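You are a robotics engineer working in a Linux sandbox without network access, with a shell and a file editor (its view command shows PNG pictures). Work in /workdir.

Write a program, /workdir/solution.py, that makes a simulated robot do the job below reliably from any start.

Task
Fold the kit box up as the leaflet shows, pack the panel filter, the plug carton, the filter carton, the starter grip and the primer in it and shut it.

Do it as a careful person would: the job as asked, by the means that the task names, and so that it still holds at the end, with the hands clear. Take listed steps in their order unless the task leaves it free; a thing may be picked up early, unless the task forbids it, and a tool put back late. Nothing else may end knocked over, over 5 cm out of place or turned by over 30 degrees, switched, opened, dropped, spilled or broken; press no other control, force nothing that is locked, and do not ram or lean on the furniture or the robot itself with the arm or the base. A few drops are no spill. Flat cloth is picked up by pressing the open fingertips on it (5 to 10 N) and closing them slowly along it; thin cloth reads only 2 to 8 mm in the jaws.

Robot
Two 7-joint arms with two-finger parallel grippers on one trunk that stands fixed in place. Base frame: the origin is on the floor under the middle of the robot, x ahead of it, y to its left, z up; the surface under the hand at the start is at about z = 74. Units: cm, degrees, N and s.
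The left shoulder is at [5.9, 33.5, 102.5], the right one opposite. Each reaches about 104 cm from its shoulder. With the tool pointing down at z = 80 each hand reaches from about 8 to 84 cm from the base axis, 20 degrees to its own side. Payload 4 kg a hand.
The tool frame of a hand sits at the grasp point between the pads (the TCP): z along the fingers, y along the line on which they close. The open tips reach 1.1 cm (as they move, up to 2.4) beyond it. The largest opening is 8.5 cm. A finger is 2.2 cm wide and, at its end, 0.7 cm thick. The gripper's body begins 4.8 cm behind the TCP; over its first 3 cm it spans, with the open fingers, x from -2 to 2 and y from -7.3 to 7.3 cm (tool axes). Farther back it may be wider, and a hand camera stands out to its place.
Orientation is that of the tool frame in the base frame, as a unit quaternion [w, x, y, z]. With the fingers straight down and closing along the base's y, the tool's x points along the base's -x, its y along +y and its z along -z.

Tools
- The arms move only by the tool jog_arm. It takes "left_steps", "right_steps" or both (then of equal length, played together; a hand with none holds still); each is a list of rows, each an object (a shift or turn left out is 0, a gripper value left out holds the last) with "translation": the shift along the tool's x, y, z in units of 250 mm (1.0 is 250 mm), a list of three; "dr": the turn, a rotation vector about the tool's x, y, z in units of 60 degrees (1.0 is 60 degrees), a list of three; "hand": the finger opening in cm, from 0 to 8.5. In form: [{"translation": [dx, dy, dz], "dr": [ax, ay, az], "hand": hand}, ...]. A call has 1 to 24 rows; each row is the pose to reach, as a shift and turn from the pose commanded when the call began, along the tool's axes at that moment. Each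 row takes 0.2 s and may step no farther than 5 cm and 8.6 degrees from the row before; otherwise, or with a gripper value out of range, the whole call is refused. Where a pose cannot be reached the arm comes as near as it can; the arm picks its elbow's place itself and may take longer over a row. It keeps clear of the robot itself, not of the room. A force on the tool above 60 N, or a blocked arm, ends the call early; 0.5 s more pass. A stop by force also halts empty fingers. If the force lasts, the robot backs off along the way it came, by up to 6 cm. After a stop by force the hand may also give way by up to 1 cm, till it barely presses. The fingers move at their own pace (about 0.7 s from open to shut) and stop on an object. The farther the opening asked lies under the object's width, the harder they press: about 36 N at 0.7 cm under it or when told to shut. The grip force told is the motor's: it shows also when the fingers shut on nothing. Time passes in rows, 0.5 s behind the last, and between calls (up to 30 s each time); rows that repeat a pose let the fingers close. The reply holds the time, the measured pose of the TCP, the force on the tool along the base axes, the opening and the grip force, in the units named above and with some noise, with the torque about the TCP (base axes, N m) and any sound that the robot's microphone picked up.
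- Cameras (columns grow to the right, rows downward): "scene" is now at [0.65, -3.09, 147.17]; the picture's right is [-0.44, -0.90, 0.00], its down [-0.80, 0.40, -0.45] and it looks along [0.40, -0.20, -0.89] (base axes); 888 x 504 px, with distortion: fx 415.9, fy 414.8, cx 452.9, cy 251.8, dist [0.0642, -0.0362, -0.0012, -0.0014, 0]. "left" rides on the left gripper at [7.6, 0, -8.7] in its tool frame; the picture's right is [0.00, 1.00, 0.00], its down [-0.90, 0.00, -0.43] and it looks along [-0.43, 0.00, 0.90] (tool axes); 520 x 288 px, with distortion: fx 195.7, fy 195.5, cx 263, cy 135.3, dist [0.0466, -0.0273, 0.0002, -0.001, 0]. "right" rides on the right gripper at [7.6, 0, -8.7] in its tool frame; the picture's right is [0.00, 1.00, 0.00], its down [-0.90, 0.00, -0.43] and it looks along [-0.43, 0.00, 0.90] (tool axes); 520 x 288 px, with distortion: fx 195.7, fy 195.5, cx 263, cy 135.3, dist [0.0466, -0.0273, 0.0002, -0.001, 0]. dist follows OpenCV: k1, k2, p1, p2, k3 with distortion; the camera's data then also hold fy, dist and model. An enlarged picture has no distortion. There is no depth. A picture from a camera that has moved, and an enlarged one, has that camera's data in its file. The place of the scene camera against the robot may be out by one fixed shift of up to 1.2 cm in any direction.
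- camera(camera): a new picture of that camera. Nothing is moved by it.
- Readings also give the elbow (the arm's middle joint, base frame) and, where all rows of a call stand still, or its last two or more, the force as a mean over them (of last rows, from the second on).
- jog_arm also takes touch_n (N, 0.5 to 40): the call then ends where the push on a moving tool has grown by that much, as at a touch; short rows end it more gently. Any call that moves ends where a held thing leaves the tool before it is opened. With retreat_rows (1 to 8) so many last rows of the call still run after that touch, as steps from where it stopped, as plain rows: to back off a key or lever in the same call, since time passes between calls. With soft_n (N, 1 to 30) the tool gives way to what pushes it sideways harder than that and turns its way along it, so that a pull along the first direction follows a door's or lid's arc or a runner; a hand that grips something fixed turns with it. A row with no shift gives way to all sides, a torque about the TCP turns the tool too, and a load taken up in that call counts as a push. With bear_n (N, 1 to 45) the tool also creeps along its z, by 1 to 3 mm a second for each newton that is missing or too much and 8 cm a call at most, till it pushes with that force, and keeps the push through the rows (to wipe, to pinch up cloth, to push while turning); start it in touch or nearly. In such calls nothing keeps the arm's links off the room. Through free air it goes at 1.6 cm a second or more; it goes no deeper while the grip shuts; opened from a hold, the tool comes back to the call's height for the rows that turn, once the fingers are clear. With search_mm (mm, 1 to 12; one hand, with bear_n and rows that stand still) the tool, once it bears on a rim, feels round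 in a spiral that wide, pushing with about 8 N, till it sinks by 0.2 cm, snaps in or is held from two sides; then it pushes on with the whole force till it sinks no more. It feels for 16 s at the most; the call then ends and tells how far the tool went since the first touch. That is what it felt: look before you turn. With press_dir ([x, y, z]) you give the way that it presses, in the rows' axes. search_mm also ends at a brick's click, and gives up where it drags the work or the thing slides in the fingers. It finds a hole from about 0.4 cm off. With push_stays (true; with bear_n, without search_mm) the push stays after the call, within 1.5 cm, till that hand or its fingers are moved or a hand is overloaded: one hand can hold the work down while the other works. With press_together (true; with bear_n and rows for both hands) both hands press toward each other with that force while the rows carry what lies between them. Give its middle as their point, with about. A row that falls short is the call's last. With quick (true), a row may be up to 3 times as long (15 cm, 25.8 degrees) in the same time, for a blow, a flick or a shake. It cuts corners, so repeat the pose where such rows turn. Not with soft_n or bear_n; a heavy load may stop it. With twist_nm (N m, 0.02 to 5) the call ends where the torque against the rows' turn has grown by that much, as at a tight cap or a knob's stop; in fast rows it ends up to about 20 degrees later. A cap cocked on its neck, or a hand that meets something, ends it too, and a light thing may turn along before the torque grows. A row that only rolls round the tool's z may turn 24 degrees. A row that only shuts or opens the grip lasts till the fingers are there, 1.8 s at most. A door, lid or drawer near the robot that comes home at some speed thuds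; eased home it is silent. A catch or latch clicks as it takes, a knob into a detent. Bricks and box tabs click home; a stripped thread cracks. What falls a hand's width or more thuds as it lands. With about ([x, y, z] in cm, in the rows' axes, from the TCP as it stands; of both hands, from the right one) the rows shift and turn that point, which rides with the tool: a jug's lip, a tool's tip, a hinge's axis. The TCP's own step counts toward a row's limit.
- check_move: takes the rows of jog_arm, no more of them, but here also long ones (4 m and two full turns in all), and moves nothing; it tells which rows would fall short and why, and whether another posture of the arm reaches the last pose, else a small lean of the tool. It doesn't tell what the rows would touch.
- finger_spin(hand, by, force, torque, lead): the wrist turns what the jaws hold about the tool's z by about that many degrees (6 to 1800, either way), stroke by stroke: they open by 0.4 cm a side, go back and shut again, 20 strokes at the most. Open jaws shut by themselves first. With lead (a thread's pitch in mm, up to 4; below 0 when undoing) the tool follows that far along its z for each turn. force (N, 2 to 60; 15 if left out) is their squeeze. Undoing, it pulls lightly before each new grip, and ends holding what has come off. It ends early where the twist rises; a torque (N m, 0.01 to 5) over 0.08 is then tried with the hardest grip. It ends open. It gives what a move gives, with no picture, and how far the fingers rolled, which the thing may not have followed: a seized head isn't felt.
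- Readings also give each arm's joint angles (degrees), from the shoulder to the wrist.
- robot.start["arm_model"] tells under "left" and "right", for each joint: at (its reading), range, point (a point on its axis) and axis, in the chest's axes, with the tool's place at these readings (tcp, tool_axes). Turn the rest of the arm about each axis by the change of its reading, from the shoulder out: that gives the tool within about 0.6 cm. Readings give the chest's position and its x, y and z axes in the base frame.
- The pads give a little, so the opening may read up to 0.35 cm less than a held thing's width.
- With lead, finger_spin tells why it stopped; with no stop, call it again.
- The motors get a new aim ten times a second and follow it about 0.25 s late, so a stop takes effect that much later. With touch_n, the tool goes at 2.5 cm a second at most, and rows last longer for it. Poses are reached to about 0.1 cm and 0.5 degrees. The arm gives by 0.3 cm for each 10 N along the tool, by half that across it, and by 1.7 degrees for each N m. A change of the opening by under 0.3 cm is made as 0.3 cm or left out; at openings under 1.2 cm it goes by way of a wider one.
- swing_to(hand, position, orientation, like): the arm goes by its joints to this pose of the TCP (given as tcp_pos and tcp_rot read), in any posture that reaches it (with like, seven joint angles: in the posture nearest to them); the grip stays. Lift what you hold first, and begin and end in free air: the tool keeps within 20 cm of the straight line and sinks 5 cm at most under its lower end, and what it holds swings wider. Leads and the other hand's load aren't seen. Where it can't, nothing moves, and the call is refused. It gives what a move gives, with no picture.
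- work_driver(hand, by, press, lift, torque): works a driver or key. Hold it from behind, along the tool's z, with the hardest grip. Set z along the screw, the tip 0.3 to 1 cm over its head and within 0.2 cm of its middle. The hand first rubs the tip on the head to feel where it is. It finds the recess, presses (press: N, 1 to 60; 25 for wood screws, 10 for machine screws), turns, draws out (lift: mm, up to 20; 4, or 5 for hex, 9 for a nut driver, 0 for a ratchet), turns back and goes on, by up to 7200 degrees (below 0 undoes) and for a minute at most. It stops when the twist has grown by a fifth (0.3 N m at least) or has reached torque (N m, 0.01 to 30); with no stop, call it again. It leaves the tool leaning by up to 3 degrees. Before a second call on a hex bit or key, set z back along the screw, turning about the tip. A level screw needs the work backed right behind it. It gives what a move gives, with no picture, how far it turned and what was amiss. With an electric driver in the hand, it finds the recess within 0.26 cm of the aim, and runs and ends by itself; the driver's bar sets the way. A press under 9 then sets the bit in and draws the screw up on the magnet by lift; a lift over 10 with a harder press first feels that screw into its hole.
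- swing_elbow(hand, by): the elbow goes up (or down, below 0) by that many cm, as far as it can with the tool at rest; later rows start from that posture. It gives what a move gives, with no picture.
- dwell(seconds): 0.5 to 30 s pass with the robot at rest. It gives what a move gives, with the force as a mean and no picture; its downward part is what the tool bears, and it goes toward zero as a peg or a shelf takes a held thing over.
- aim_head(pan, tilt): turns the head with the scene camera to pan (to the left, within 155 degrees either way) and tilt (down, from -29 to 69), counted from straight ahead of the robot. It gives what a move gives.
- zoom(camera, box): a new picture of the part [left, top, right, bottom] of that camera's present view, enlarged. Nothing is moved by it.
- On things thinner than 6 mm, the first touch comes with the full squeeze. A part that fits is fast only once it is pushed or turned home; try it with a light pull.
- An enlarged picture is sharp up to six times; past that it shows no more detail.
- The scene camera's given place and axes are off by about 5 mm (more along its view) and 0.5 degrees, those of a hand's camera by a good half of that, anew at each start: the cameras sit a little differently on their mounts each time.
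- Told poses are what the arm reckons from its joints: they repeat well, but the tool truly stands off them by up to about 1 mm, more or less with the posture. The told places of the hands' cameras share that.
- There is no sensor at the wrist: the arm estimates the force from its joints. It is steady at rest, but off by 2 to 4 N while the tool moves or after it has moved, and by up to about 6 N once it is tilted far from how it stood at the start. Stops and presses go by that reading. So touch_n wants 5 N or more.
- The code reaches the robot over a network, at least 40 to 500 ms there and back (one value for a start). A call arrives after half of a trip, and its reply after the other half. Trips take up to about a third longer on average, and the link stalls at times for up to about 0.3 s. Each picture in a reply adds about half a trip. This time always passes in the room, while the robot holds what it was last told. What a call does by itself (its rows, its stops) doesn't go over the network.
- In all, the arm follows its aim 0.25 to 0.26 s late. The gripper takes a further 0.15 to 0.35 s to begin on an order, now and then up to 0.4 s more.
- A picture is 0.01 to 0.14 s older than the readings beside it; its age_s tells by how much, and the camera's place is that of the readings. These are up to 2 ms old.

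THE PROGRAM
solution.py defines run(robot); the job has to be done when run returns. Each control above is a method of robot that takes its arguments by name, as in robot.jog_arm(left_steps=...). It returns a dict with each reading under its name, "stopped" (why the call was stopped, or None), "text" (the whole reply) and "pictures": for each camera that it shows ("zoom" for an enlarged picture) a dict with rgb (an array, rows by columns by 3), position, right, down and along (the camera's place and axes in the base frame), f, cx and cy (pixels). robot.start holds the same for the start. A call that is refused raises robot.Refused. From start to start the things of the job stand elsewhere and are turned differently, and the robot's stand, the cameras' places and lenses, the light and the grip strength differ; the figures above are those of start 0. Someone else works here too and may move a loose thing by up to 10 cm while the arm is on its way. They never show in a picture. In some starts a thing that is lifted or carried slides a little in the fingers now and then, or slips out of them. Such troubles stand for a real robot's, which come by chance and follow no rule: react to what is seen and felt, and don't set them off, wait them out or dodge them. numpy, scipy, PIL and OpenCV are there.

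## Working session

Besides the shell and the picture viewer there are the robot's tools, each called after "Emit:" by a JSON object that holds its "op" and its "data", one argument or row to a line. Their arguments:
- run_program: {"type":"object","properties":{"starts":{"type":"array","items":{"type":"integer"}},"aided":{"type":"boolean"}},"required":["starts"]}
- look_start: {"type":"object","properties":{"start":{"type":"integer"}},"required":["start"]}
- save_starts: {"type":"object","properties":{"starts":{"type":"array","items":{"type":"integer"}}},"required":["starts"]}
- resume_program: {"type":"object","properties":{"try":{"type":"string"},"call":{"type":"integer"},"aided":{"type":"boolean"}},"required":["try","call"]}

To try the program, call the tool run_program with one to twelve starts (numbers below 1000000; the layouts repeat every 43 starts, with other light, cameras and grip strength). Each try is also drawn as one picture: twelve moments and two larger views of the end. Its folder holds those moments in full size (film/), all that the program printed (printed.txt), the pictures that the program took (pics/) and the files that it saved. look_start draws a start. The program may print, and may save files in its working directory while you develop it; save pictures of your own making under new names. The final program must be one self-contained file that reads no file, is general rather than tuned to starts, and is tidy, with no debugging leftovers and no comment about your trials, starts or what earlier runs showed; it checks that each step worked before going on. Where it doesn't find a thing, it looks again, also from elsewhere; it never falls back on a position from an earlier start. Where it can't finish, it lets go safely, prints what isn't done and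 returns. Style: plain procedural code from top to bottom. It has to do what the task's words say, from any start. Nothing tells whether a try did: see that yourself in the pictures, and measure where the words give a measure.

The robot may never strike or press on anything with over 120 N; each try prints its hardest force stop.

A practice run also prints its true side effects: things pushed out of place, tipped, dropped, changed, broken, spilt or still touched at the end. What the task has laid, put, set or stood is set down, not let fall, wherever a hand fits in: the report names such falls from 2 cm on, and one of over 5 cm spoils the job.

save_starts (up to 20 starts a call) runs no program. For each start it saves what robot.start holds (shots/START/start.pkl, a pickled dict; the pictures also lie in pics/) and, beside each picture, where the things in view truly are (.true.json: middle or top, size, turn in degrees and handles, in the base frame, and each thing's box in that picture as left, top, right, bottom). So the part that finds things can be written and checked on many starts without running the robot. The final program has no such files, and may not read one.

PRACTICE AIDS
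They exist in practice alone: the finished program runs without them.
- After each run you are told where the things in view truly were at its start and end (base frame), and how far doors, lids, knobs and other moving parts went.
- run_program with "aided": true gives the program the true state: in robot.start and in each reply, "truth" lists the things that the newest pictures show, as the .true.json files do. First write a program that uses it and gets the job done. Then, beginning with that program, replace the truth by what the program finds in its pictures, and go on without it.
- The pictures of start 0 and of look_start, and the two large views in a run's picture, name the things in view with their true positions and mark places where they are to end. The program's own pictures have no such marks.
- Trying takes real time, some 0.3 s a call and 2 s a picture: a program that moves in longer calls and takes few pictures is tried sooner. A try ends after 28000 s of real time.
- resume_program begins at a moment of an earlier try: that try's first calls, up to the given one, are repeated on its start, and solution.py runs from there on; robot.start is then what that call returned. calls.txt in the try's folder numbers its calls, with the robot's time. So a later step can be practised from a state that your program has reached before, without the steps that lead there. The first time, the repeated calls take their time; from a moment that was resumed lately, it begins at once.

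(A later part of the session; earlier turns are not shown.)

```bash
cd /workdir && sed -n 1,420p solution.py
```

```text
"""Fold the kit box, pack the five parts in it and shut it.

A model of the blank's panels is fitted to the pictures, both to find the box and to see how far each
fold stands; the parts are found by colour and shape. One hand pins the card down while the other
folds. The steps are listed at the end: each checks its result and is tried again if that fails.

Lengths are in cm, angles in degrees and forces in N. The box frame has its origin on the table
under the middle of the box's floor, X to the right, Y towards the lid and Z up.
"""
import re
from functools import partial
from itertools import product

import cv2
import numpy as np
from scipy.ndimage import binary_fill_holes, map_coordinates, maximum_filter1d
from scipy.optimize import least_squares
from scipy.spatial import cKDTree
from scipy.spatial.distance import cdist
from scipy.spatial.transform import Rotation

TABLE = 74.0
CARD = 0.3
MIDDLE = 5.8  # Y of the flat blank's middle
SIDE = {'left': -1, 'right': 1}
OTHER = {'left': 'right', 'right': 'left'}
USUAL_JOINTS = [-65, 25, -40, 100, 15, 60, 65]


def mirrored(half):
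    return half + [(-x, y) for x, y in half[::-1]]


# Panel: (parent, a point on its crease, the crease's direction, its outline in the flat blank).
PANELS = {
    'floor': (None, (0, 0), (1, 0), mirrored([(9.65, -7.17), (9.65, 7.15)])),
    'front wall': ('floor', (0, -7.17), (-1, 0), mirrored([(9.75, -7.17), (9.75, -12.09)])),
    'wall top': ('front wall', (0, -12.09), (-1, 0), mirrored([(9.35, -12.09), (9.35, -12.73)])),
    'inner wall': ('wall top', (0, -12.73), (-1, 0), mirrored(
        [(3.5, -17.45), (3.7, -17.8), (6.8, -17.8), (7.0, -17.45), (9.05, -17.45), (9.35, -12.73)])),
    'back wall': ('floor', (0, 7.15), (1, 0), mirrored([(9.62, 7.15), (9.62, 12.05)])),
    'lid': ('back wall', (0, 12.05), (1, 0), mirrored([(9.18, 12.05), (9.18, 25.31)])),
    'flap': ('lid', (0, 25.31), (1, 0), mirrored([(8.65, 25.31), (7.55, 29.45)])),
}
RIGHT_PANELS = {
    'side': ('floor', (9.65, 0), (0, -1), [(9.65, -6.82), (14.55, -6.82), (14.55, 6.82), (9.65, 6.82)]),
    'front ear': ('side', (0, -6.82), (-1, 0),
                  [(9.95, -6.82), (14.35, -6.82), (14.35, -10.75), (13.35, -12.75), (9.95, -12.75)]),
    'back ear': ('side', (0, 6.82), (1, 0),
                 [(9.95, 6.82), (14.35, 6.82), (14.35, 10.45), (13.35, 12.45), (9.95, 12.45)]),
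    'wing': ('lid', (9.18, 0), (0, -1), [(9.18, 12.65), (10.2, 12.8), (11.3, 13.7), (12.4, 15.2),
                                         (13.3, 17.1), (13.3, 23.1), (9.18, 24.7)]),
}
PANELS.update({
    f'{hand} {name}': (f'{hand} side' if parent == 'side' else parent, (s * px, py), (ax, s * ay),
                       [(s * x, y) for x, y in outline])
    for hand, s in SIDE.items()
    for name, (parent, (px, py), (ax, ay), outline) in RIGHT_PANELS.items()})

# Part: its length, width and height as it lies.
PARTS = {'panel filter': (7.0, 4.8, 2.0), 'plug carton': (8.0, 2.2, 2.2), 'filter carton': (6.2, 3.0, 2.2),
         'starter grip': (6.8, 3.2, 1.8), 'primer': (2.8, 2.8, 2.2)}

# Part: where it goes in the box (X, Y, direction of its length), in the order of packing.
SLOTS = {'panel filter': (-5.0, -1.5, 90), 'plug carton': (3.6, 3.6, 0), 'filter carton': (5.8, -1.6, 90),
         'starter grip': (0.85, -1.5, 90), 'primer': (-5.0, 3.9, 90)}

# What each stage of the work needs round the box; all but 'front' also count mirrored.
#   spots:  rectangles (X, X, Y, Y) on the table that the fingers need free
#   wrists: the places that the wrists of the leading and of the helping hand must reach
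#   balls:  room (X, Y, Z, radius) that the hands or the blank take up, to be kept off the leaflet
#   front:  (Y, least distance from the table's edge, least distance ahead of the robot)
STAGES = {
    'first side': {'spots': [(14, 16.3, -1.2, 1.2)],
                   'wrists': ([(12, 0, 34.5)], [(20, 0, 29)]),
                   'balls': [(0, 0, 10, 10)],
                   'front': (-17.8, 0, 0)},
    'turning': {'spots': [(0, 9, -19, 30.6)],
                'wrists': ([(0, 17, 36)], []),
                'balls': [(0, MIDDLE, 0, 28)],
                'front': (MIDDLE, 20, 46)},
    'walls': {'spots': [(9, 14.7, -12.4, 12.4), (14, 16.5, -1.2, 1.2), (0, 1.2, -19.4, -17)],
              'wrists': ([(9, 14, 34.5), (0, -26.2, 32)], [(9, 14, 34.5)]),
              'balls': [(17, 9, 14, 12), (24, 0, 30, 13)],
              'front': (-17.8, 2, 34)},
    'lid': {'spots': [(13, 15.3, 18.8, 21.2), (0, 2.7, 29, 31.4), (0, 12, -10, 7)],
            'wrists': ([(14.5, 20, 38), (1.5, 30.5, 38)], [(14.5, 20, 38)]),
            'balls': [(13, 22, 12, 12), (20, 20, 30, 8), (24, -6, 26, 12)],
            'front': (-7.3, -2, 33)},
    'shutting': {'spots': [(0, 12, -10, 7), (0, 11, 7, 25)],
                 'wrists': ([(14, 26.5, 47)], [(28.6, -17, 28)]),
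                 'balls': [(8, 26, 28, 12), (24, -8, 24, 13)],
                 'front': (-7.3, 4, 36)},
}

# What is known so far: the robot's last readings, the commanded poses, the cameras' mount errors,
# the table's colour in each camera, the box's pose and folds, and the places of the other things.
known = {}


# ---------------------------------------------------------------- geometry

def unit(v):
    v = np.asarray(v, float)
    return v / np.linalg.norm(v, axis=-1, keepdims=True)


def between(start, goal, t):
    return np.asarray(start) + t * (np.asarray(goal) - start)


def cos(a):
    return np.cos(np.radians(a))


def sin(a):
    return np.sin(np.radians(a))


def rot(axis, angle):
    return Rotation.from_rotvec(unit(axis) * angle, degrees=True).as_matrix()


def frame(position, axes=np.eye(3)):
    pose = np.eye(4)
    pose[:3, :3], pose[:3, 3] = axes, position
    return pose


def raised(pose, by):
    return frame(pose[:3, 3] + [0, 0, by], pose[:3, :3])


def carry(pose, points):
    return np.asarray(points, float) @ pose[:3, :3].T + pose[:3, 3]


def on_table(place):
    """The frame of a place (x, y, yaw) on the table."""
    return frame([place[0], place[1], TABLE], rot([0, 0, 1], place[2]))


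def turned(place, by):
    """A place of the box, turned about the flat blank's middle."""
    x, y, _ = carry(on_table(place), [0, MIDDLE, 0] - rot([0, 0, 1], by) @ [0, MIDDLE, 0])
    return np.array([x, y, place[2] + by])


def crease(name, angle):
    """The turn of a panel about its crease."""
    _, point, direction, _ = PANELS[name]
    point, turn = np.array([*point, CARD / 2]), rot([*direction, 0], angle)
    return frame(point - turn @ point, turn)


def panel_frames(place, folds):
    """Where each panel of the flat blank goes; with 'tipped' the tray is raised instead of the lid."""
    frames = {None: on_table(place)}
    if folds.get('tipped'):
        frames[None] = frames[None] @ crease('back wall', -folds['back wall'])
    for name, (parent, *_) in PANELS.items():
        frames[name] = frames[parent] @ crease(name, folds[name]) if folds.get(name) else frames[parent]
    return frames


def around(outline, step):
    """Points along a closed outline, and the outline's direction at each."""
    corners = np.array(outline, float)
    points, directions = [], []
    for a, b in zip(corners, np.roll(corners, -1, 0)):
        count = max(1, round(np.linalg.norm(b - a) / step))
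        points += [a + (b - a) * (i + 0.5) / count for i in range(count)]
        directions += [unit(b - a)] * count
    return np.array(points), np.array(directions)


def at_height(points, z):
    return np.column_stack([points, np.full(len(points), z)])


RIMS = {name: around(panel[3], 0.6) for name, panel in PANELS.items()}


def balls_along(a, b, radius):
    centres = np.linspace(a, b, 2 + int(2 * np.linalg.norm(np.subtract(a, b)) / radius))
    return at_height(centres, radius)


def reach(width):
    """How far the fingertips stand beyond the TCP at this opening."""
    return np.sqrt(5.715 ** 2 - (width / 2 - 0.5) ** 2) - 3.315


def finger_balls(width):
    """Balls (x, y, z, radius; tool frame) that stand for the fingers and their links."""
    h, end = width / 2, reach(width)
    chains = [((h + 0.65, end - 0.6), (h + 0.65, end - 4.2), 0.5, 0.65),
              ((h + 0.8, end - 4.5), (h + 2.5, end - 5.2), 1.1, 0.7), ((h + 2.3, end - 5.3), (4.9, -6.8), 0.5, 1.2)]
    return np.vstack([balls_along((p * x, q * a[0], a[1]), (p * x, q * b[0], b[1]), radius)
                      for a, b, x, radius in chains for p in (-1, 1) for q in (-1, 1)])


# The gripper's body, the wrist and the camera, likewise.
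HAND_BALLS = np.vstack([balls_along((0, -2, -7), (0, 2, -7), 2.3),
                        balls_along((0, 0, -11.5), (0, 0, -31), 4.6),
                        balls_along((7.8, 0, -10.2), (5, 0, -13), 2.5),
                        balls_along((5, -2.5, -16), (5, 2.5, -16), 2.7)])


def shoulder(hand):
    return np.array([5.9, -33.5 * SIDE[hand], 102.5])


# ---------------------------------------------------------------- readings

def note(reply):
    """Keep a reply's readings, and count the clicks of the box's tabs."""
    if 'left_tcp_pos' in reply:
        known['reading'] = reply
        known['clicks'] += sum(line.count('click') for line in reply['text'].splitlines() if line.startswith('heard'))
    return reply


def measured(hand):
    w, x, y, z = known['reading'][hand + '_tcp_rot']
    return frame(known['reading'][hand + '_tcp_pos'], Rotation.from_quat([x, y, z, w]).as_matrix())


def opening(hand):
    return float(np.clip(known['reading'][hand + '_grip_width'], 0, 8.5))


def squeeze(hand):
    return known['reading'][hand + '_finger_force']


def force(hand):
    """The force on a hand, along the box's axes."""
    return on_table(known['box'])[:3, :3].T @ known['reading'][hand + '_contact_force']


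def fingertip(hand):
    """Where the middle between a hand's fingertips is, in the box frame."""
    return carry(np.linalg.inv(on_table(known['box'])) @ measured(hand), [0, 0, reach(opening(hand))])


# ---------------------------------------------------------------- pictures

def placed(picture, error):
    """The picture with its camera's place corrected by a mount error (shift and turn, own axes)."""
    axes = unit([picture['right'], picture['down'], picture['along']]).T
    return {**picture, 'eye': picture['position'] + axes @ error[:3],
            'axes': axes @ Rotation.from_rotvec(error[3:6], degrees=True).as_matrix()}


def project(picture, points):
    local = (np.asarray(points, float) - picture['eye']) @ picture['axes']
    depth = np.maximum(local[..., 2], 0.5)
    x, y = local[..., 0] / depth, local[..., 1] / depth
    if picture.get('dist') is not None:
        k1, k2, p1, p2, k3 = picture['dist']
        r2 = np.minimum(x * x + y * y, 2.6)
        gain = 1 + k1 * r2 + k2 * r2 ** 2 + k3 * r2 ** 3
        x, y = (x * gain + 2 * p1 * x * y + p2 * (r2 + 2 * x * x),
                y * gain + 2 * p2 * x * y + p1 * (r2 + 2 * y * y))
    return np.stack([picture['cx'] + picture['f'] * x, picture['cy'] + picture.get('fy', picture['f']) * y], -1)


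def sample(layer, pixels, outside=0.0):
    return map_coordinates(np.asarray(layer, np.float32), [pixels[..., 1], pixels[..., 0]], order=1, cval=outside)


def painted(picture, polygons):
    """A mask of these polygons in space as the picture would show them."""
    mask = np.zeros(picture['rgb'].shape[:2], np.uint8)
    for polygon in polygons:
        cv2.fillPoly(mask, [np.round(np.clip(project(picture, polygon), -4e3, 4e3) * 8).astype(np.int32)], 1, shift=3)
    return mask


def hidden_by_arms(picture):
    """A mask of the arms, each taken as a chain of balls."""
    mask = np.zeros(picture['rgb'].shape[:2], np.uint8)
    for hand in SIDE:
        tool, elbow = measured(hand), known['reading'][hand + '_elbow']
        balls = finger_balls(opening(hand))
        if picture['camera'] != hand:
            arm = np.vstack([balls_along(carry(tool, [0, 0, -31]), elbow, 7), balls_along(elbow, shoulder(hand), 7)])
            balls = np.vstack([balls, HAND_BALLS, np.column_stack([carry(np.linalg.inv(tool), arm[:, :3]), arm[:, 3]])])
        centres = carry(tool, balls[:, :3])
        depths = (centres - picture['eye']) @ picture['axes'][:, 2]
        for pixel, depth, radius in zip(project(picture, centres), depths, balls[:, 3] * 1.1 + 0.3):
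            if depth > radius:
                cv2.circle(mask, tuple(int(v) for v in pixel), int(radius * picture['f'] / depth), 1, -1)
    return mask > 0


def prepared(picture, camera):
    """Add the camera's corrected place, what the arms hide, and the colours against the table's.

    Where the picture is overexposed, the warmth of card is judged by its green instead of its red.
    """
    picture = {**placed(picture, known['mounts'][camera]), 'camera': camera}
    picture['hidden'] = hidden_by_arms(picture)
    logs = np.log(cv2.GaussianBlur(picture['rgb'].astype(np.float32), (0, 0), 0.7) + 4)
    clipped = logs > np.log(250)
    if camera not in known['greys']:
        bench = at_height(around([(35, -45), (85, -45), (85, 45), (35, 45)], 2)[0], TABLE)
        seen = logs[(painted(picture, [bench]) > 0) & ~picture['hidden'] & ~clipped.any(-1)]
        warmth = seen[:, 0] - seen[:, 2]
        known['greys'][camera] = np.median(seen[warmth < np.percentile(warmth, 15) + 0.2], 0)
    red, green, blue = np.moveaxis(logs - known['greys'][camera], -1, 0)
    red = np.where(clipped[..., 0], np.maximum(red, blue + 1.6 * (green - blue)), red)
    blue = np.where(clipped[..., 2], np.maximum(blue, red), blue)
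    picture['warmth'] = red - blue
    picture['green'] = green - (red + blue) / 2
    picture['light'] = (red + green + blue) / 3
    picture['card'] = np.clip((picture['warmth'] - 0.08) / 0.24, 0, 1) * (picture['warmth'] < 0.8)
    return picture


def look(camera):
    reply = note(known['robot'].camera(camera=camera))
    known['views'][camera] = {key: value for key, value in reply['pictures'][camera].items() if key != 'rgb'}
    return prepared(reply['pictures'][camera], camera)


def look_closer(points):
    """An enlarged picture from the scene camera that holds these points."""
    view = known['views']['scene']
    pixels = project(placed(view, known['mounts']['scene']), points)
    middle = (pixels.max(0) + pixels.min(0)) / 2
    half = max(np.ptp(pixels[:, 0]) / 1.76, np.ptp(pixels[:, 1])) / 2 * np.array([1.76, 1])
    low, high = np.maximum(middle - half, 0), np.minimum(middle + half, known['scene size'])
    reply = note(known['robot'].zoom(camera='scene', box=[int(v) for v in (*low, *high)]))
    return prepared(reply['pictures']['zoom'], 'scene')


def shadow_of(picture, points, z):
    """The places (x, y) on the level plane z that the camera sees in line with these points."""
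    rays = np.asarray(points) - picture['eye']
    return (picture['eye'] + rays * (z - picture['eye'][2]) / rays[:, 2:])[:, :2]


def top_view(picture, layer, xs, ys, z):
    """A layer of the picture laid out on the level plane z; rows run along x, columns along y."""
    grid = np.stack(np.broadcast_arrays(xs[:, None], ys[None, :], z), -1)
    return sample(layer, project(picture, grid))


# ---------------------------------------------------------------- finding the box

def in_box(place):
    """A place on the table, told in the box frame."""
    return np.append(carry(np.linalg.inv(on_table(known['box'])), [*place[:2], TABLE])[:2], place[2] - known['box'][2])


def squared():
    """The box's axes that point most nearly to the robot's right, ahead and up."""
    return rot([0, 0, 1], -90 * round((known['box'][2] + 90) / 90))


def slot_of(name):
    x, y, direction = SLOTS[name]
    return np.append(carry(on_table(known['box']), [x, y, 0])[:2], known['box'][2] + direction)


def box_faces(place, folds):
    frames = panel_frames(place, folds)
    faces = []
    for name, panel in PANELS.items():
        low, high = (carry(frames[name], at_height(panel[3], z)) for z in (0, CARD))
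        faces += [low, high] + [[low[i - 1], low[i], high[i], high[i - 1]] for i in range(len(low))]
    return faces


def card_votes(picture):
    """For each pixel 1 if it shows card, -1 if it does not, and 0 if an arm hides it."""
    return np.where(picture['hidden'], 0, 2 * picture['card'] - 1).astype(np.float32)


def search_box(picture, folds, yaws):
    """The place at which the box's shadow figure covers the most card and the least else."""
    step, half = 0.4, 90
    xs, ys = np.arange(-6, 116, step), np.arange(-76, 76, step)
    votes = top_view(picture, card_votes(picture), xs, ys, TABLE)
    around_here = known.get('box', (50, 0))
    best = (-np.inf, None)
    for yaw in yaws:
        figure = np.zeros((2 * half + 1, 2 * half + 1), np.uint8)
        for face in box_faces([*around_here[:2], yaw], folds):
            corners = shadow_of(picture, face, TABLE)
            cv2.fillPoly(figure, [np.round((corners - around_here[:2]) / step + half)[:, ::-1].astype(np.int32)], 1)
        fringe = cv2.dilate(figure, np.ones((9, 9), np.uint8))
        scores = cv2.matchTemplate(votes, 2 * figure.astype(np.float32) - fringe, cv2.TM_CCORR)
        i, j = np.unravel_index(scores.argmax(), scores.shape)
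        if scores[i, j] > best[0]:
            best = (scores[i, j], np.array([xs[i + half], ys[j + half], (yaw + 270) % 360 - 270]))
    return best[1]


def edge_marks(picture, place, folds, span):
    """Pair the box's outer edges with the card's edges in the picture, up to span cm away.

    Gives the panels, the points on them, the pixels found, the edges' normals, and the share of
    the edges in view that was found.
    """
    frames = panel_frames(place, folds)
    figure = cv2.morphologyEx(painted(picture, box_faces(place, folds)), cv2.MORPH_CLOSE, np.ones((3, 3)))
    names, points, pixels, normals = [], [], [], []
    for name, (rim, directions) in RIMS.items():
        low, high = (project(picture, carry(frames[name], at_height(rim, z))) for z in (0, CARD))
        ahead = project(picture, carry(frames[name], at_height(rim + 0.1 * directions, 0))) - low
        for turn in (1, -1):
            normal = turn * unit(ahead[:, ::-1] * [1, -1] + 1e-9)
            upper = ((high - low) * normal).sum(1) > 0
            names += [name] * len(rim)
            points.append(at_height(rim, upper * CARD))
            pixels.append(np.where(upper[:, None], high, low))
            normals.append(normal)
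```

Emit:
{"op": "run_program", "data": {
  "starts": [5161,6024,6887,7749,8611,9473,10337,11199,12066,12929,13793,14656]
}}

```text
start 5161: the program ran to its end; ended at 867 s after 458 calls; force stops 0; side effects: none; picture: runs/100_start5161/film.png
truly, at the start (base frame, cm): kit box middle [46.1, 0.9, 74.1], turned -82.0 degrees; panel filter middle [51.6, 23.2, 75.0], turned 106.0 degrees; kit box inside top [46.3, 0.9, 74.3], turned -82.0 degrees; plug carton middle [74.6, 29.0, 75.1], turned -123.0 degrees; filter carton middle [54.5, -21.9, 75.1], turned -43.0 degrees; starter grip middle [35.8, -23.8, 74.9], turned -128.0 degrees; primer middle [44.3, 25.3, 75.1], turned -82.0 degrees; kit box right side middle [47.7, -11.1, 74.1], turned to 0.0 degrees (shut 90.0, open 0.0); kit box right back ear middle [57.2, -9.9, 74.1], turned to 0.0 degrees (shut 90.0, open 0.0); kit box right front ear middle [38.1, -12.4, 74.1], turned to -0.0 degrees (shut 90.0, open 0.0); kit box left side middle [44.5, 12.9, 74.1], turned to 0.0 degrees (shut 90.0, open 0.0); kit box left back ear middle [54.0, 14.1, 74.1], turned to 0.0 degrees (shut 90.0, open 0.0); kit box left front ear middle [34.9, 11.6, 74.1], turned to -0.0 degrees (shut 90.0, open 0.0); leaflet middle [72.9, -39.7, 87.3], turned -88.0 degrees; kit box right lid wing middle [66.4, -7.6, 74.1], turned to 0.0 degrees (shut 90.0, open 0.0); kit box left lid wing middle [63.5, 14.3, 74.1], turned to 0.0 degrees (shut 90.0, open 0.0)
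truly, at the end (base frame, cm): kit box middle [45.1, 10.0, 74.1], turned -78.0 degrees; panel filter middle [42.9, 14.7, 75.3], turned -169.0 degrees; kit box inside top [45.3, 10.0, 74.3], turned -78.0 degrees; plug carton middle [49.6, 6.8, 75.4], turned 102.0 degrees; filter carton middle [44.8, 3.9, 75.4], turned 12.0 degrees; starter grip middle [43.8, 8.9, 75.2], turned -168.0 degrees; primer middle [48.2, 15.6, 75.4], turned 46.0 degrees; kit box left side middle [43.1, 19.4, 76.6], turned to 89.5 degrees (shut 90.0, open 0.0); kit box left lid wing middle [43.7, 18.9, 77.0], turned to 94.8 degrees (shut 90.0, open 0.0); kit box right side middle [47.2, 0.5, 76.6], turned to 89.5 degrees (shut 90.0, open 0.0); kit box right lid wing middle [47.5, 1.0, 77.0], turned to 89.1 degrees (shut 90.0, open 0.0); kit box right front ear middle [39.9, 1.9, 76.6], turned to 89.6 degrees (shut 90.0, open 0.0); kit box left front ear middle [37.0, 15.1, 76.6], turned to 89.6 degrees (shut 90.0, open 0.0); kit box left back ear middle [50.4, 18.1, 76.6], turned to 89.8 degrees (shut 90.0, open 0.0); kit box right back ear middle [53.3, 4.6, 76.6], turned to 89.8 degrees (shut 90.0, open 0.0); kit box wall top middle [38.4, 8.5, 79.1], turned to 76.8 degrees (shut 90.0, open 0.0)
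truly, parts that move: kit box right side turns from 90 (shut) to 0 (open) degrees: 0 at the start, 0 to 148.5 on the way, 89.5 at the end; kit box right back ear turns from 90 (shut) to 0 (open) degrees: 0 at the start, -32.4 to 155 on the way, 89.8 at the end; kit box right front ear turns from 90 (shut) to 0 (open) degrees: -0 at the start, -32.5 to 156.5 on the way, 89.6 at the end; kit box left side turns from 90 (shut) to 0 (open) degrees: 0 at the start, 0 to 149.5 on the way, 89.5 at the end; kit box left back ear turns from 90 (shut) to 0 (open) degrees: 0 at the start, -36 to 154.8 on the way, 89.8 at the end; kit box left front ear turns from 90 (shut) to 0 (open) degrees: -0 at the start, -36 to 157.9 on the way, 89.6 at the end; kit box right lid wing turns from 90 (shut) to 0 (open) degrees: 0 at the start, 0 to 169.5 on the way, 89.1 at the end; kit box left lid wing turns from 90 (shut) to 0 (open) degrees: 0 at the start, 0 to 172 on the way, 94.8 at the end
Trouble on the way to pack the filter carton: the filter carton slipped out of the hand.
The kit box is folded, packed and shut.

start 6024: the program ran to its end; ended at 933 s after 437 calls; force stops 0; side effects: none; picture: runs/100_start6024/film.png
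truly, at the start (base frame, cm): kit box middle [42.8, 16.9, 74.1], turned -103.0 degrees; panel filter middle [47.4, 37.4, 75.0], turned -94.0 degrees; kit box inside top [42.9, 16.9, 74.3], turned -103.0 degrees; plug carton middle [35.9, 37.9, 75.1], turned 20.0 degrees; filter carton middle [32.8, -19.3, 75.1], turned 25.0 degrees; starter grip middle [47.7, -16.7, 74.9], turned -161.0 degrees; primer middle [76.7, 19.6, 75.1], turned 24.0 degrees; kit box left side middle [45.6, 28.7, 74.1], turned to 0.0 degrees (shut 90.0, open 0.0); kit box right side middle [40.0, 5.1, 74.1], turned to 0.0 degrees (shut 90.0, open 0.0); kit box left front ear middle [36.1, 30.9, 74.1], turned to -0.0 degrees (shut 90.0, open 0.0); kit box left back ear middle [54.9, 26.5, 74.1], turned to 0.0 degrees (shut 90.0, open 0.0); kit box right front ear middle [30.5, 7.4, 74.1], turned to -0.0 degrees (shut 90.0, open 0.0); kit box right back ear middle [49.3, 2.9, 74.1], turned to 0.0 degrees (shut 90.0, open 0.0); kit box left lid wing middle [63.8, 23.3, 74.1], turned to 0.0 degrees (shut 90.0, open 0.0); kit box front wall middle [33.4, 19.1, 74.1], turned to -0.0 degrees (shut 90.0, open 0.0); kit box right lid wing middle [58.7, 1.8, 74.1], turned to 0.0 degrees (shut 90.0, open 0.0)
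truly, at the end (base frame, cm): kit box middle [44.4, 14.1, 74.1], turned -99.0 degrees; panel filter middle [43.6, 19.2, 75.3], turned -10.0 degrees; kit box inside top [44.6, 14.1, 74.3], turned -99.0 degrees; plug carton middle [47.5, 9.7, 75.4], turned -99.0 degrees; filter carton middle [41.9, 8.6, 75.4], turned -9.0 degrees; starter grip middle [42.7, 13.5, 75.2], turned 171.0 degrees; primer middle [49.2, 18.3, 75.4], turned 11.0 degrees; kit box left side middle [45.9, 23.6, 76.6], turned to 89.6 degrees (shut 90.0, open 0.0); kit box left lid wing middle [46.3, 23.1, 77.0], turned to 89.3 degrees (shut 90.0, open 0.0); kit box right side middle [42.9, 4.6, 76.6], turned to 89.6 degrees (shut 90.0, open 0.0); kit box right lid wing middle [43.4, 4.9, 77.0], turned to 89.2 degrees (shut 90.0, open 0.0); kit box right front ear middle [36.6, 8.5, 76.6], turned to 89.6 degrees (shut 90.0, open 0.0); kit box left back ear middle [52.2, 19.9, 76.6], turned to 89.8 degrees (shut 90.0, open 0.0); kit box right back ear middle [50.1, 6.2, 76.6], turned to 89.8 degrees (shut 90.0, open 0.0); kit box wall top middle [37.6, 15.2, 79.1], turned to 74.8 degrees (shut 90.0, open 0.0); kit box lid middle [45.1, 14.0, 78.8], turned to 94.3 degrees (shut 90.0, open 0.0)
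truly, parts that move: kit box left side turns from 90 (shut) to 0 (open) degrees: 0 at the start, 0 to 150 on the way, 89.6 at the end; kit box right side turns from 90 (shut) to 0 (open) degrees: 0 at the start, 0 to 147.9 on the way, 89.6 at the end; kit box left front ear turns from 90 (shut) to 0 (open) degrees: -0 at the start, -37.9 to 157.6 on the way, 89.6 at the end; kit box left back ear turns from 90 (shut) to 0 (open) degrees: 0 at the start, -37.9 to 155 on the way, 89.8 at the end; kit box right front ear turns from 90 (shut) to 0 (open) degrees: -0 at the start, -30.3 to 157.1 on the way, 89.6 at the end; kit box right back ear turns from 90 (shut) to 0 (open) degrees: 0 at the start, -30.2 to 156.1 on the way, 89.8 at the end; kit box left lid wing turns from 90 (shut) to 0 (open) degrees: 0 at the start, 0 to 169.9 on the way, 89.3 at the end; kit box front wall turns from 90 (shut) to 0 (open) degrees: -0 at the start, -0 to 91.1 on the way, 89.6 at the end
The kit box is folded, packed and shut.

start 6887: the program ran to its end; ended at 841 s after 422 calls; force stops 0; side effects: none; picture: runs/100_start6887/film.png
truly, at the start (base frame, cm): kit box middle [47.8, 11.4, 74.1], turned -113.0 degrees; panel filter middle [62.1, 30.6, 75.0], turned -18.0 degrees; kit box inside top [47.9, 11.4, 74.3], turned -113.0 degrees; plug carton middle [27.4, 30.2, 75.1], turned -47.0 degrees; filter carton middle [49.0, -20.1, 75.1], turned 110.0 degrees; starter grip middle [35.3, -14.4, 74.9], turned 111.0 degrees; primer middle [51.1, 30.3, 75.1], turned 153.0 degrees; kit box right back ear middle [51.8, -3.4, 74.1], turned to 0.0 degrees (shut 90.0, open 0.0); kit box right side middle [43.0, 0.3, 74.1], turned to 0.0 degrees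 (shut 90.0, open 0.0); kit box right lid wing middle [61.0, -6.2, 74.1], turned to 0.0 degrees (shut 90.0, open 0.0); kit box right front ear middle [34.1, 4.1, 74.1], turned to -0.0 degrees (shut 90.0, open 0.0); kit box back wall middle [56.6, 7.7, 74.1], turned to -0.0 degrees (shut 90.0, open 0.0); kit box lid middle [65.0, 4.1, 74.1], turned to 0.0 degrees (shut 90.0, open 0.0); kit box front wall middle [38.9, 15.2, 74.1], turned to -0.0 degrees (shut 90.0, open 0.0); kit box wall top middle [36.4, 16.3, 74.1], turned to -0.0 degrees (shut 90.0, open 0.0); kit box left front ear middle [43.6, 26.4, 74.1], turned to -0.0 degrees (shut 90.0, open 0.0)
truly, at the end (base frame, cm): kit box middle [44.3, 12.0, 74.1], turned -99.0 degrees; panel filter middle [43.7, 17.1, 75.3], turned -9.0 degrees; kit box inside top [44.5, 12.0, 74.3], turned -99.0 degrees; plug carton middle [47.4, 7.8, 75.4], turned -99.0 degrees; filter carton middle [42.0, 6.5, 75.4], turned -9.0 degrees; starter grip middle [43.0, 11.4, 75.2], turned -9.0 degrees; primer middle [49.2, 16.3, 75.4], turned 146.0 degrees; kit box left side middle [45.8, 21.6, 76.6], turned to 89.7 degrees (shut 90.0, open 0.0); kit box right side middle [42.9, 2.5, 76.6], turned to 89.7 degrees (shut 90.0, open 0.0); kit box left lid wing middle [46.2, 21.1, 76.9], turned to 89.1 degrees (shut 90.0, open 0.0); kit box right lid wing middle [43.4, 2.8, 76.9], turned to 89.1 degrees (shut 90.0, open 0.0); kit box right front ear middle [36.6, 6.4, 76.6], turned to 89.6 degrees (shut 90.0, open 0.0); kit box left back ear middle [52.1, 17.8, 76.6], turned to 89.8 degrees (shut 90.0, open 0.0); kit box right back ear middle [50.0, 4.1, 76.6], turned to 89.8 degrees (shut 90.0, open 0.0); kit box wall top middle [37.6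, 13.1, 79.1], turned to 75.8 degrees (shut 90.0, open 0.0); kit box lid middle [45.0, 11.9, 78.7], turned to 95.1 degrees (shut 90.0, open 0.0)
truly, parts that move: kit box right back ear turns from 90 (shut) to 0 (open) degrees: 0 at the start, -31.9 to 157.1 on the way, 89.8 at the end; kit box right side turns from 90 (shut) to 0 (open) degrees: 0 at the start, 0 to 148.4 on the way, 89.7 at the end; kit box right lid wing turns from 90 (shut) to 0 (open) degrees: 0 at the start, 0 to 170.7 on the way, 89.1 at the end; kit box right front ear turns from 90 (shut) to 0 (open) degrees: -0 at the start, -31.9 to 158.2 on the way, 89.6 at the end; kit box back wall turns from 90 (shut) to 0 (open) degrees: -0 at the start, -0 to 90.5 on the way, 87.2 at the end; kit box lid turns from 90 (shut) to 0 (open) degrees: 0 at the start, 0 to 95.1 on the way, 95.1 at the end; kit box front wall turns from 90 (shut) to 0 (open) degrees: -0 at the start, -0 to 92 on the way, 89.6 at the end; kit box wall top turns from 90 (shut) to 0 (open) degrees: -0 at the start, -0 to 80.4 on the way, 75.8 at the end
The kit box is folded, packed and shut.

start 7749: the program ran to its end; ended at 925 s after 440 calls; force stops 0; side effects: none; picture: runs/100_start7749/film.png
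truly, at the start (base frame, cm): kit box middle [49.0, 0.2, 74.1], turned -58.0 degrees; panel filter middle [45.0, 30.7, 75.0], turned -169.0 degrees; kit box inside top [49.1, 0.2, 74.3], turned -58.0 degrees; plug carton middle [34.1, 22.2, 75.1], turned -141.0 degrees; filter carton middle [60.2, -28.5, 75.1], turned 94.0 degrees; starter grip middle [32.4, -24.3, 74.9], turned -116.0 degrees; primer middle [43.8, 23.8, 75.1], turned -165.0 degrees; kit box right front ear middle [47.2, -15.3, 74.1], turned to -0.0 degrees (shut 90.0, open 0.0); kit box right side middle [55.4, -10.1, 74.1], turned to 0.0 degrees (shut 90.0, open 0.0); kit box front wall middle [40.8, -5.0, 74.1], turned to -0.0 degrees (shut 90.0, open 0.0); kit box left back ear middle [50.6, 15.5, 74.1], turned to 0.0 degrees (shut 90.0, open 0.0); kit box wall top middle [38.5, -6.5, 74.1], turned to -0.0 degrees (shut 90.0, open 0.0); kit box right back ear middle [63.5, -5.0, 74.1], turned to 0.0 degrees (shut 90.0, open 0.0); kit box inner wall middle [36.2, -7.9, 74.1], turned to -0.0 degrees (shut 90.0, open 0.0); kit box left lid wing middle [59.2, 19.7, 74.1], turned to 0.0 degrees (shut 90.0, open 0.0); kit box left side middle [42.5, 10.4, 74.1], turned to 0.0 degrees (shut 90.0, open 0.0)
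truly, at the end (base frame, cm): kit box middle [44.2, 4.2, 74.1], turned -78.0 degrees; panel filter middle [41.8, 8.8, 75.3], turned -168.0 degrees; kit box inside top [44.4, 4.3, 74.3], turned -78.0 degrees; plug carton middle [48.6, 1.3, 75.4], turned 102.0 degrees; filter carton middle [44.1, -1.7, 75.4], turned 12.0 degrees; starter grip middle [42.9, 3.1, 75.2], turned -167.0 degrees; primer middle [47.0, 9.9, 75.4], turned -155.0 degrees; kit box left side middle [42.2, 13.7, 76.6], turned to 89.6 degrees (shut 90.0, open 0.0); kit box left lid wing middle [42.7, 13.3, 77.0], turned to 89.8 degrees (shut 90.0, open 0.0); kit box right side middle [46.2, -5.2, 76.6], turned to 89.6 degrees (shut 90.0, open 0.0); kit box right lid wing middle [46.6, -4.7, 77.0], turned to 89.4 degrees (shut 90.0, open 0.0); kit box left front ear middle [36.1, 9.4, 76.6], turned to 89.6 degrees (shut 90.0, open 0.0); kit box left back ear middle [49.4, 12.4, 76.6], turned to 89.8 degrees (shut 90.0, open 0.0); kit box right back ear middle [52.3, -1.1, 76.6], turned to 89.8 degrees (shut 90.0, open 0.0); kit box wall top middle [37.5, 2.8, 79.1], turned to 74.3 degrees (shut 90.0, open 0.0); kit box lid middle [44.9, 4.4, 78.8], turned to 94.3 degrees (shut 90.0, open 0.0)
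truly, parts that move: kit box right front ear turns from 90 (shut) to 0 (open) degrees: -0 at the start, -32.1 to 157.4 on the way, 89.6 at the end; kit box right side turns from 90 (shut) to 0 (open) degrees: 0 at the start, 0 to 148.4 on the way, 89.6 at the end; kit box front wall turns from 90 (shut) to 0 (open) degrees: -0 at the start, -0 to 91.7 on the way, 89.7 at the end; kit box left back ear turns from 90 (shut) to 0 (open) degrees: 0 at the start, -36.1 to 157 on the way, 89.8 at the end; kit box wall top turns from 90 (shut) to 0 (open) degrees: -0 at the start, -0 to 79.6 on the way, 74.3 at the end; kit box right back ear turns from 90 (shut) to 0 (open) degrees: 0 at the start, -32 to 156.4 on the way, 89.8 at the end; kit box inner wall turns from 90 (shut) to 0 (open) degrees: -0 at the start, -0 to 141.5 on the way, 104.5 at the end; kit box left lid wing turns from 90 (shut) to 0 (open) degrees: 0 at the start, 0 to 170.9 on the way, 89.8 at the end
Trouble on the way to pack the plug carton: the plug carton is not in the hand.
The kit box is folded, packed and shut.

start 8611: the program ran to its end; ended at 790 s after 406 calls; force stops 0; side effects: none; picture: runs/100_start8611/film.png
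truly, at the start (base frame, cm): kit box middle [57.2, 14.4, 74.1], turned -78.0 degrees; panel filter middle [43.2, 51.1, 75.0], turned -118.0 degrees; kit box inside top [57.4, 14.4, 74.3], turned -78.0 degrees; plug carton middle [35.0, 41.7, 75.1], turned 157.0 degrees; filter carton middle [44.0, -8.6, 75.1], turned 18.0 degrees; starter grip middle [56.5, -10.0, 74.9], turned -42.0 degrees; primer middle [42.9, 30.7, 75.1], turned 154.0 degrees; kit box left side middle [54.6, 26.2, 74.1], turned to 0.0 degrees (shut 90.0, open 0.0); kit box inner wall middle [42.4, 11.2, 74.1], turned to -0.0 degrees (shut 90.0, open 0.0); kit box right front ear middle [50.2, 0.5, 74.1], turned to -0.0 degrees (shut 90.0, open 0.0); kit box left front ear middle [45.1, 24.2, 74.1], turned to -0.0 degrees (shut 90.0, open 0.0); kit box wall top middle [45.1, 11.8, 74.1], turned to -0.0 degrees (shut 90.0, open 0.0); kit box left back ear middle [64.0, 28.2, 74.1], turned to 0.0 degrees (shut 90.0, open 0.0); kit box front wall middle [47.8, 12.4, 74.1], turned to -0.0 degrees (shut 90.0, open 0.0); kit box right side middle [59.7, 2.6, 74.1], turned to 0.0 degrees (shut 90.0, open 0.0); kit box left lid wing middle [73.5, 29.2, 74.1], turned to 0.0 degrees (shut 90.0, open 0.0)
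truly, at the end (base frame, cm): kit box middle [45.2, 13.8, 74.1], turned -83.0 degrees; panel filter middle [43.4, 18.7, 75.3], turned 7.0 degrees; kit box inside top [45.4, 13.9, 74.3], turned -83.0 degrees; plug carton middle [49.2, 10.5, 75.4], turned 97.0 degrees; filter carton middle [44.4, 7.8, 75.4], turned 8.0 degrees; starter grip middle [43.8, 12.8, 75.2], turned 7.0 degrees; primer middle [48.6, 19.3, 75.4], turned 162.0 degrees; kit box left side middle [44.0, 23.4, 76.6], turned to 89.5 degrees (shut 90.0, open 0.0); kit box left lid wing middle [44.5, 23.1, 77.0], turned to 89.0 degrees (shut 90.0, open 0.0); kit box right side middle [46.4, 4.2, 76.6], turned to 89.5 degrees (shut 90.0, open 0.0); kit box right lid wing middle [46.8, 4.7, 77.0], turned to 89.1 degrees (shut 90.0, open 0.0); kit box right front ear middle [39.2, 6.3, 76.6], turned to 89.6 degrees (shut 90.0, open 0.0); kit box left back ear middle [51.1, 21.5, 76.6], turned to 89.8 degrees (shut 90.0, open 0.0); kit box right back ear middle [52.8, 7.8, 76.6], turned to 89.8 degrees (shut 90.0, open 0.0); kit box wall top middle [38.4, 13.0, 79.1], turned to 75.5 degrees (shut 90.0, open 0.0); kit box lid middle [45.9, 13.9, 78.9], turned to 93.9 degrees (shut 90.0, open 0.0)
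truly, parts that move: kit box left side turns from 90 (shut) to 0 (open) degrees: 0 at the start, 0 to 148.8 on the way, 89.5 at the end; kit box inner wall turns from 90 (shut) to 0 (open) degrees: -0 at the start, -0 to 141.3 on the way, 103.4 at the end; kit box right front ear turns from 90 (shut) to 0 (open) degrees: -0 at the start, -33.2 to 157.4 on the way, 89.6 at the end; kit box left front ear turns from 90 (shut) to 0 (open) degrees: -0 at the start, -33.7 to 159.8 on the way, 89.6 at the end; kit box wall top turns from 90 (shut) to 0 (open) degrees: -0 at the start, -0 to 80.3 on the way, 75.5 at the end; kit box left back ear turns from 90 (shut) to 0 (open) degrees: 0 at the start, -33.7 to 156 on the way, 89.8 at the end; kit box front wall turns from 90 (shut) to 0 (open) degrees: -0 at the start, -0 to 91.3 on the way, 89.6 at the end; kit box right side turns from 90 (shut) to 0 (open) degrees: 0 at the start, 0 to 148.7 on the way, 89.5 at the end
The kit box is folded, packed and shut.

start 9473: the program ran to its end; ended at 1013 s after 477 calls; force stops 0; side effects: none; picture: runs/100_start9473/film.png
truly, at the start (base frame, cm): kit box middle [56.0, -5.2, 74.1], turned -66.0 degrees; panel filter middle [34.1, 18.8, 75.0], turned -38.0 degrees; kit box inside top [56.1, -5.2, 74.3], turned -66.0 degrees; plug carton middle [35.8, 8.9, 75.1], turned 156.0 degrees; filter carton middle [44.6, -36.6, 75.1], turned 49.0 degrees; starter grip middle [33.1, -16.8, 74.9], turned -129.0 degrees; primer middle [49.6, 20.1, 75.1], turned -178.0 degrees; kit box right front ear middle [52.0, -20.3, 74.1], turned to -0.0 degrees (shut 90.0, open 0.0); kit box right side middle [60.9, -16.3, 74.1], turned to 0.0 degrees (shut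 90.0, open 0.0); leaflet middle [70.4, -42.5, 87.3], turned -84.0 degrees; kit box front wall middle [47.2, -9.2, 74.1], turned to -0.0 degrees (shut 90.0, open 0.0); kit box wall top middle [44.7, -10.3, 74.1], turned to -0.0 degrees (shut 90.0, open 0.0); kit box inner wall middle [42.2, -11.4, 74.1], turned to -0.0 degrees (shut 90.0, open 0.0); kit box right back ear middle [69.7, -12.4, 74.1], turned to 0.0 degrees (shut 90.0, open 0.0); kit box left back ear middle [59.8, 9.7, 74.1], turned to 0.0 degrees (shut 90.0, open 0.0); kit box left side middle [51.0, 5.8, 74.1], turned to 0.0 degrees (shut 90.0, open 0.0)
truly, at the end (base frame, cm): kit box middle [44.2, 2.2, 74.1], turned -78.0 degrees; panel filter middle [41.9, 6.9, 75.3], turned 11.0 degrees; kit box inside top [44.4, 2.3, 74.3], turned -78.0 degrees; plug carton middle [48.7, -0.6, 75.4], turned 102.0 degrees; filter carton middle [43.8, -3.8, 75.4], turned 12.0 degrees; starter grip middle [42.9, 1.1, 75.2], turned -168.0 degrees; primer middle [47.3, 8.0, 75.4], turned -180.0 degrees; kit box left side middle [42.2, 11.7, 76.6], turned to 89.6 degrees (shut 90.0, open 0.0); kit box left lid wing middle [42.8, 11.4, 77.0], turned to 89.7 degrees (shut 90.0, open 0.0); kit box right side middle [46.2, -7.2, 76.6], turned to 89.6 degrees (shut 90.0, open 0.0); kit box right lid wing middle [46.5, -6.7, 77.0], turned to 89.1 degrees (shut 90.0, open 0.0); kit box left front ear middle [36.1, 7.5, 76.6], turned to 89.6 degrees (shut 90.0, open 0.0); kit box left back ear middle [49.5, 10.4, 76.6], turned to 89.7 degrees (shut 90.0, open 0.0); kit box right back ear middle [52.3, -3.1, 76.6], turned to 89.7 degrees (shut 90.0, open 0.0); kit box wall top middle [37.5, 0.9, 79.1], turned to 75.0 degrees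 (shut 90.0, open 0.0); kit box lid middle [44.9, 2.4, 78.8], turned to 94.3 degrees (shut 90.0, open 0.0)
truly, parts that move: kit box right front ear turns from 90 (shut) to 0 (open) degrees: -0 at the start, -31.4 to 157.6 on the way, 89.6 at the end; kit box right side turns from 90 (shut) to 0 (open) degrees: 0 at the start, 0 to 148.2 on the way, 89.6 at the end; kit box front wall turns from 90 (shut) to 0 (open) degrees: -0 at the start, -0.1 to 91.5 on the way, 89.6 at the end; kit box wall top turns from 90 (shut) to 0 (open) degrees: -0 at the start, -0 to 80.5 on the way, 75 at the end; kit box inner wall turns from 90 (shut) to 0 (open) degrees: -0 at the start, -0 to 141.8 on the way, 103.9 at the end; kit box right back ear turns from 90 (shut) to 0 (open) degrees: 0 at the start, -31.3 to 155.1 on the way, 89.7 at the end; kit box left back ear turns from 90 (shut) to 0 (open) degrees: 0 at the start, -31.4 to 155.8 on the way, 89.7 at the end; kit box left side turns from 90 (shut) to 0 (open) degrees: 0 at the start, 0 to 148.2 on the way, 89.6 at the end
The kit box is folded, packed and shut.

start 10337: the program ran to its end; ended at 835 s after 431 calls; force stops 0; side effects: none; picture: runs/100_start10337/film.png
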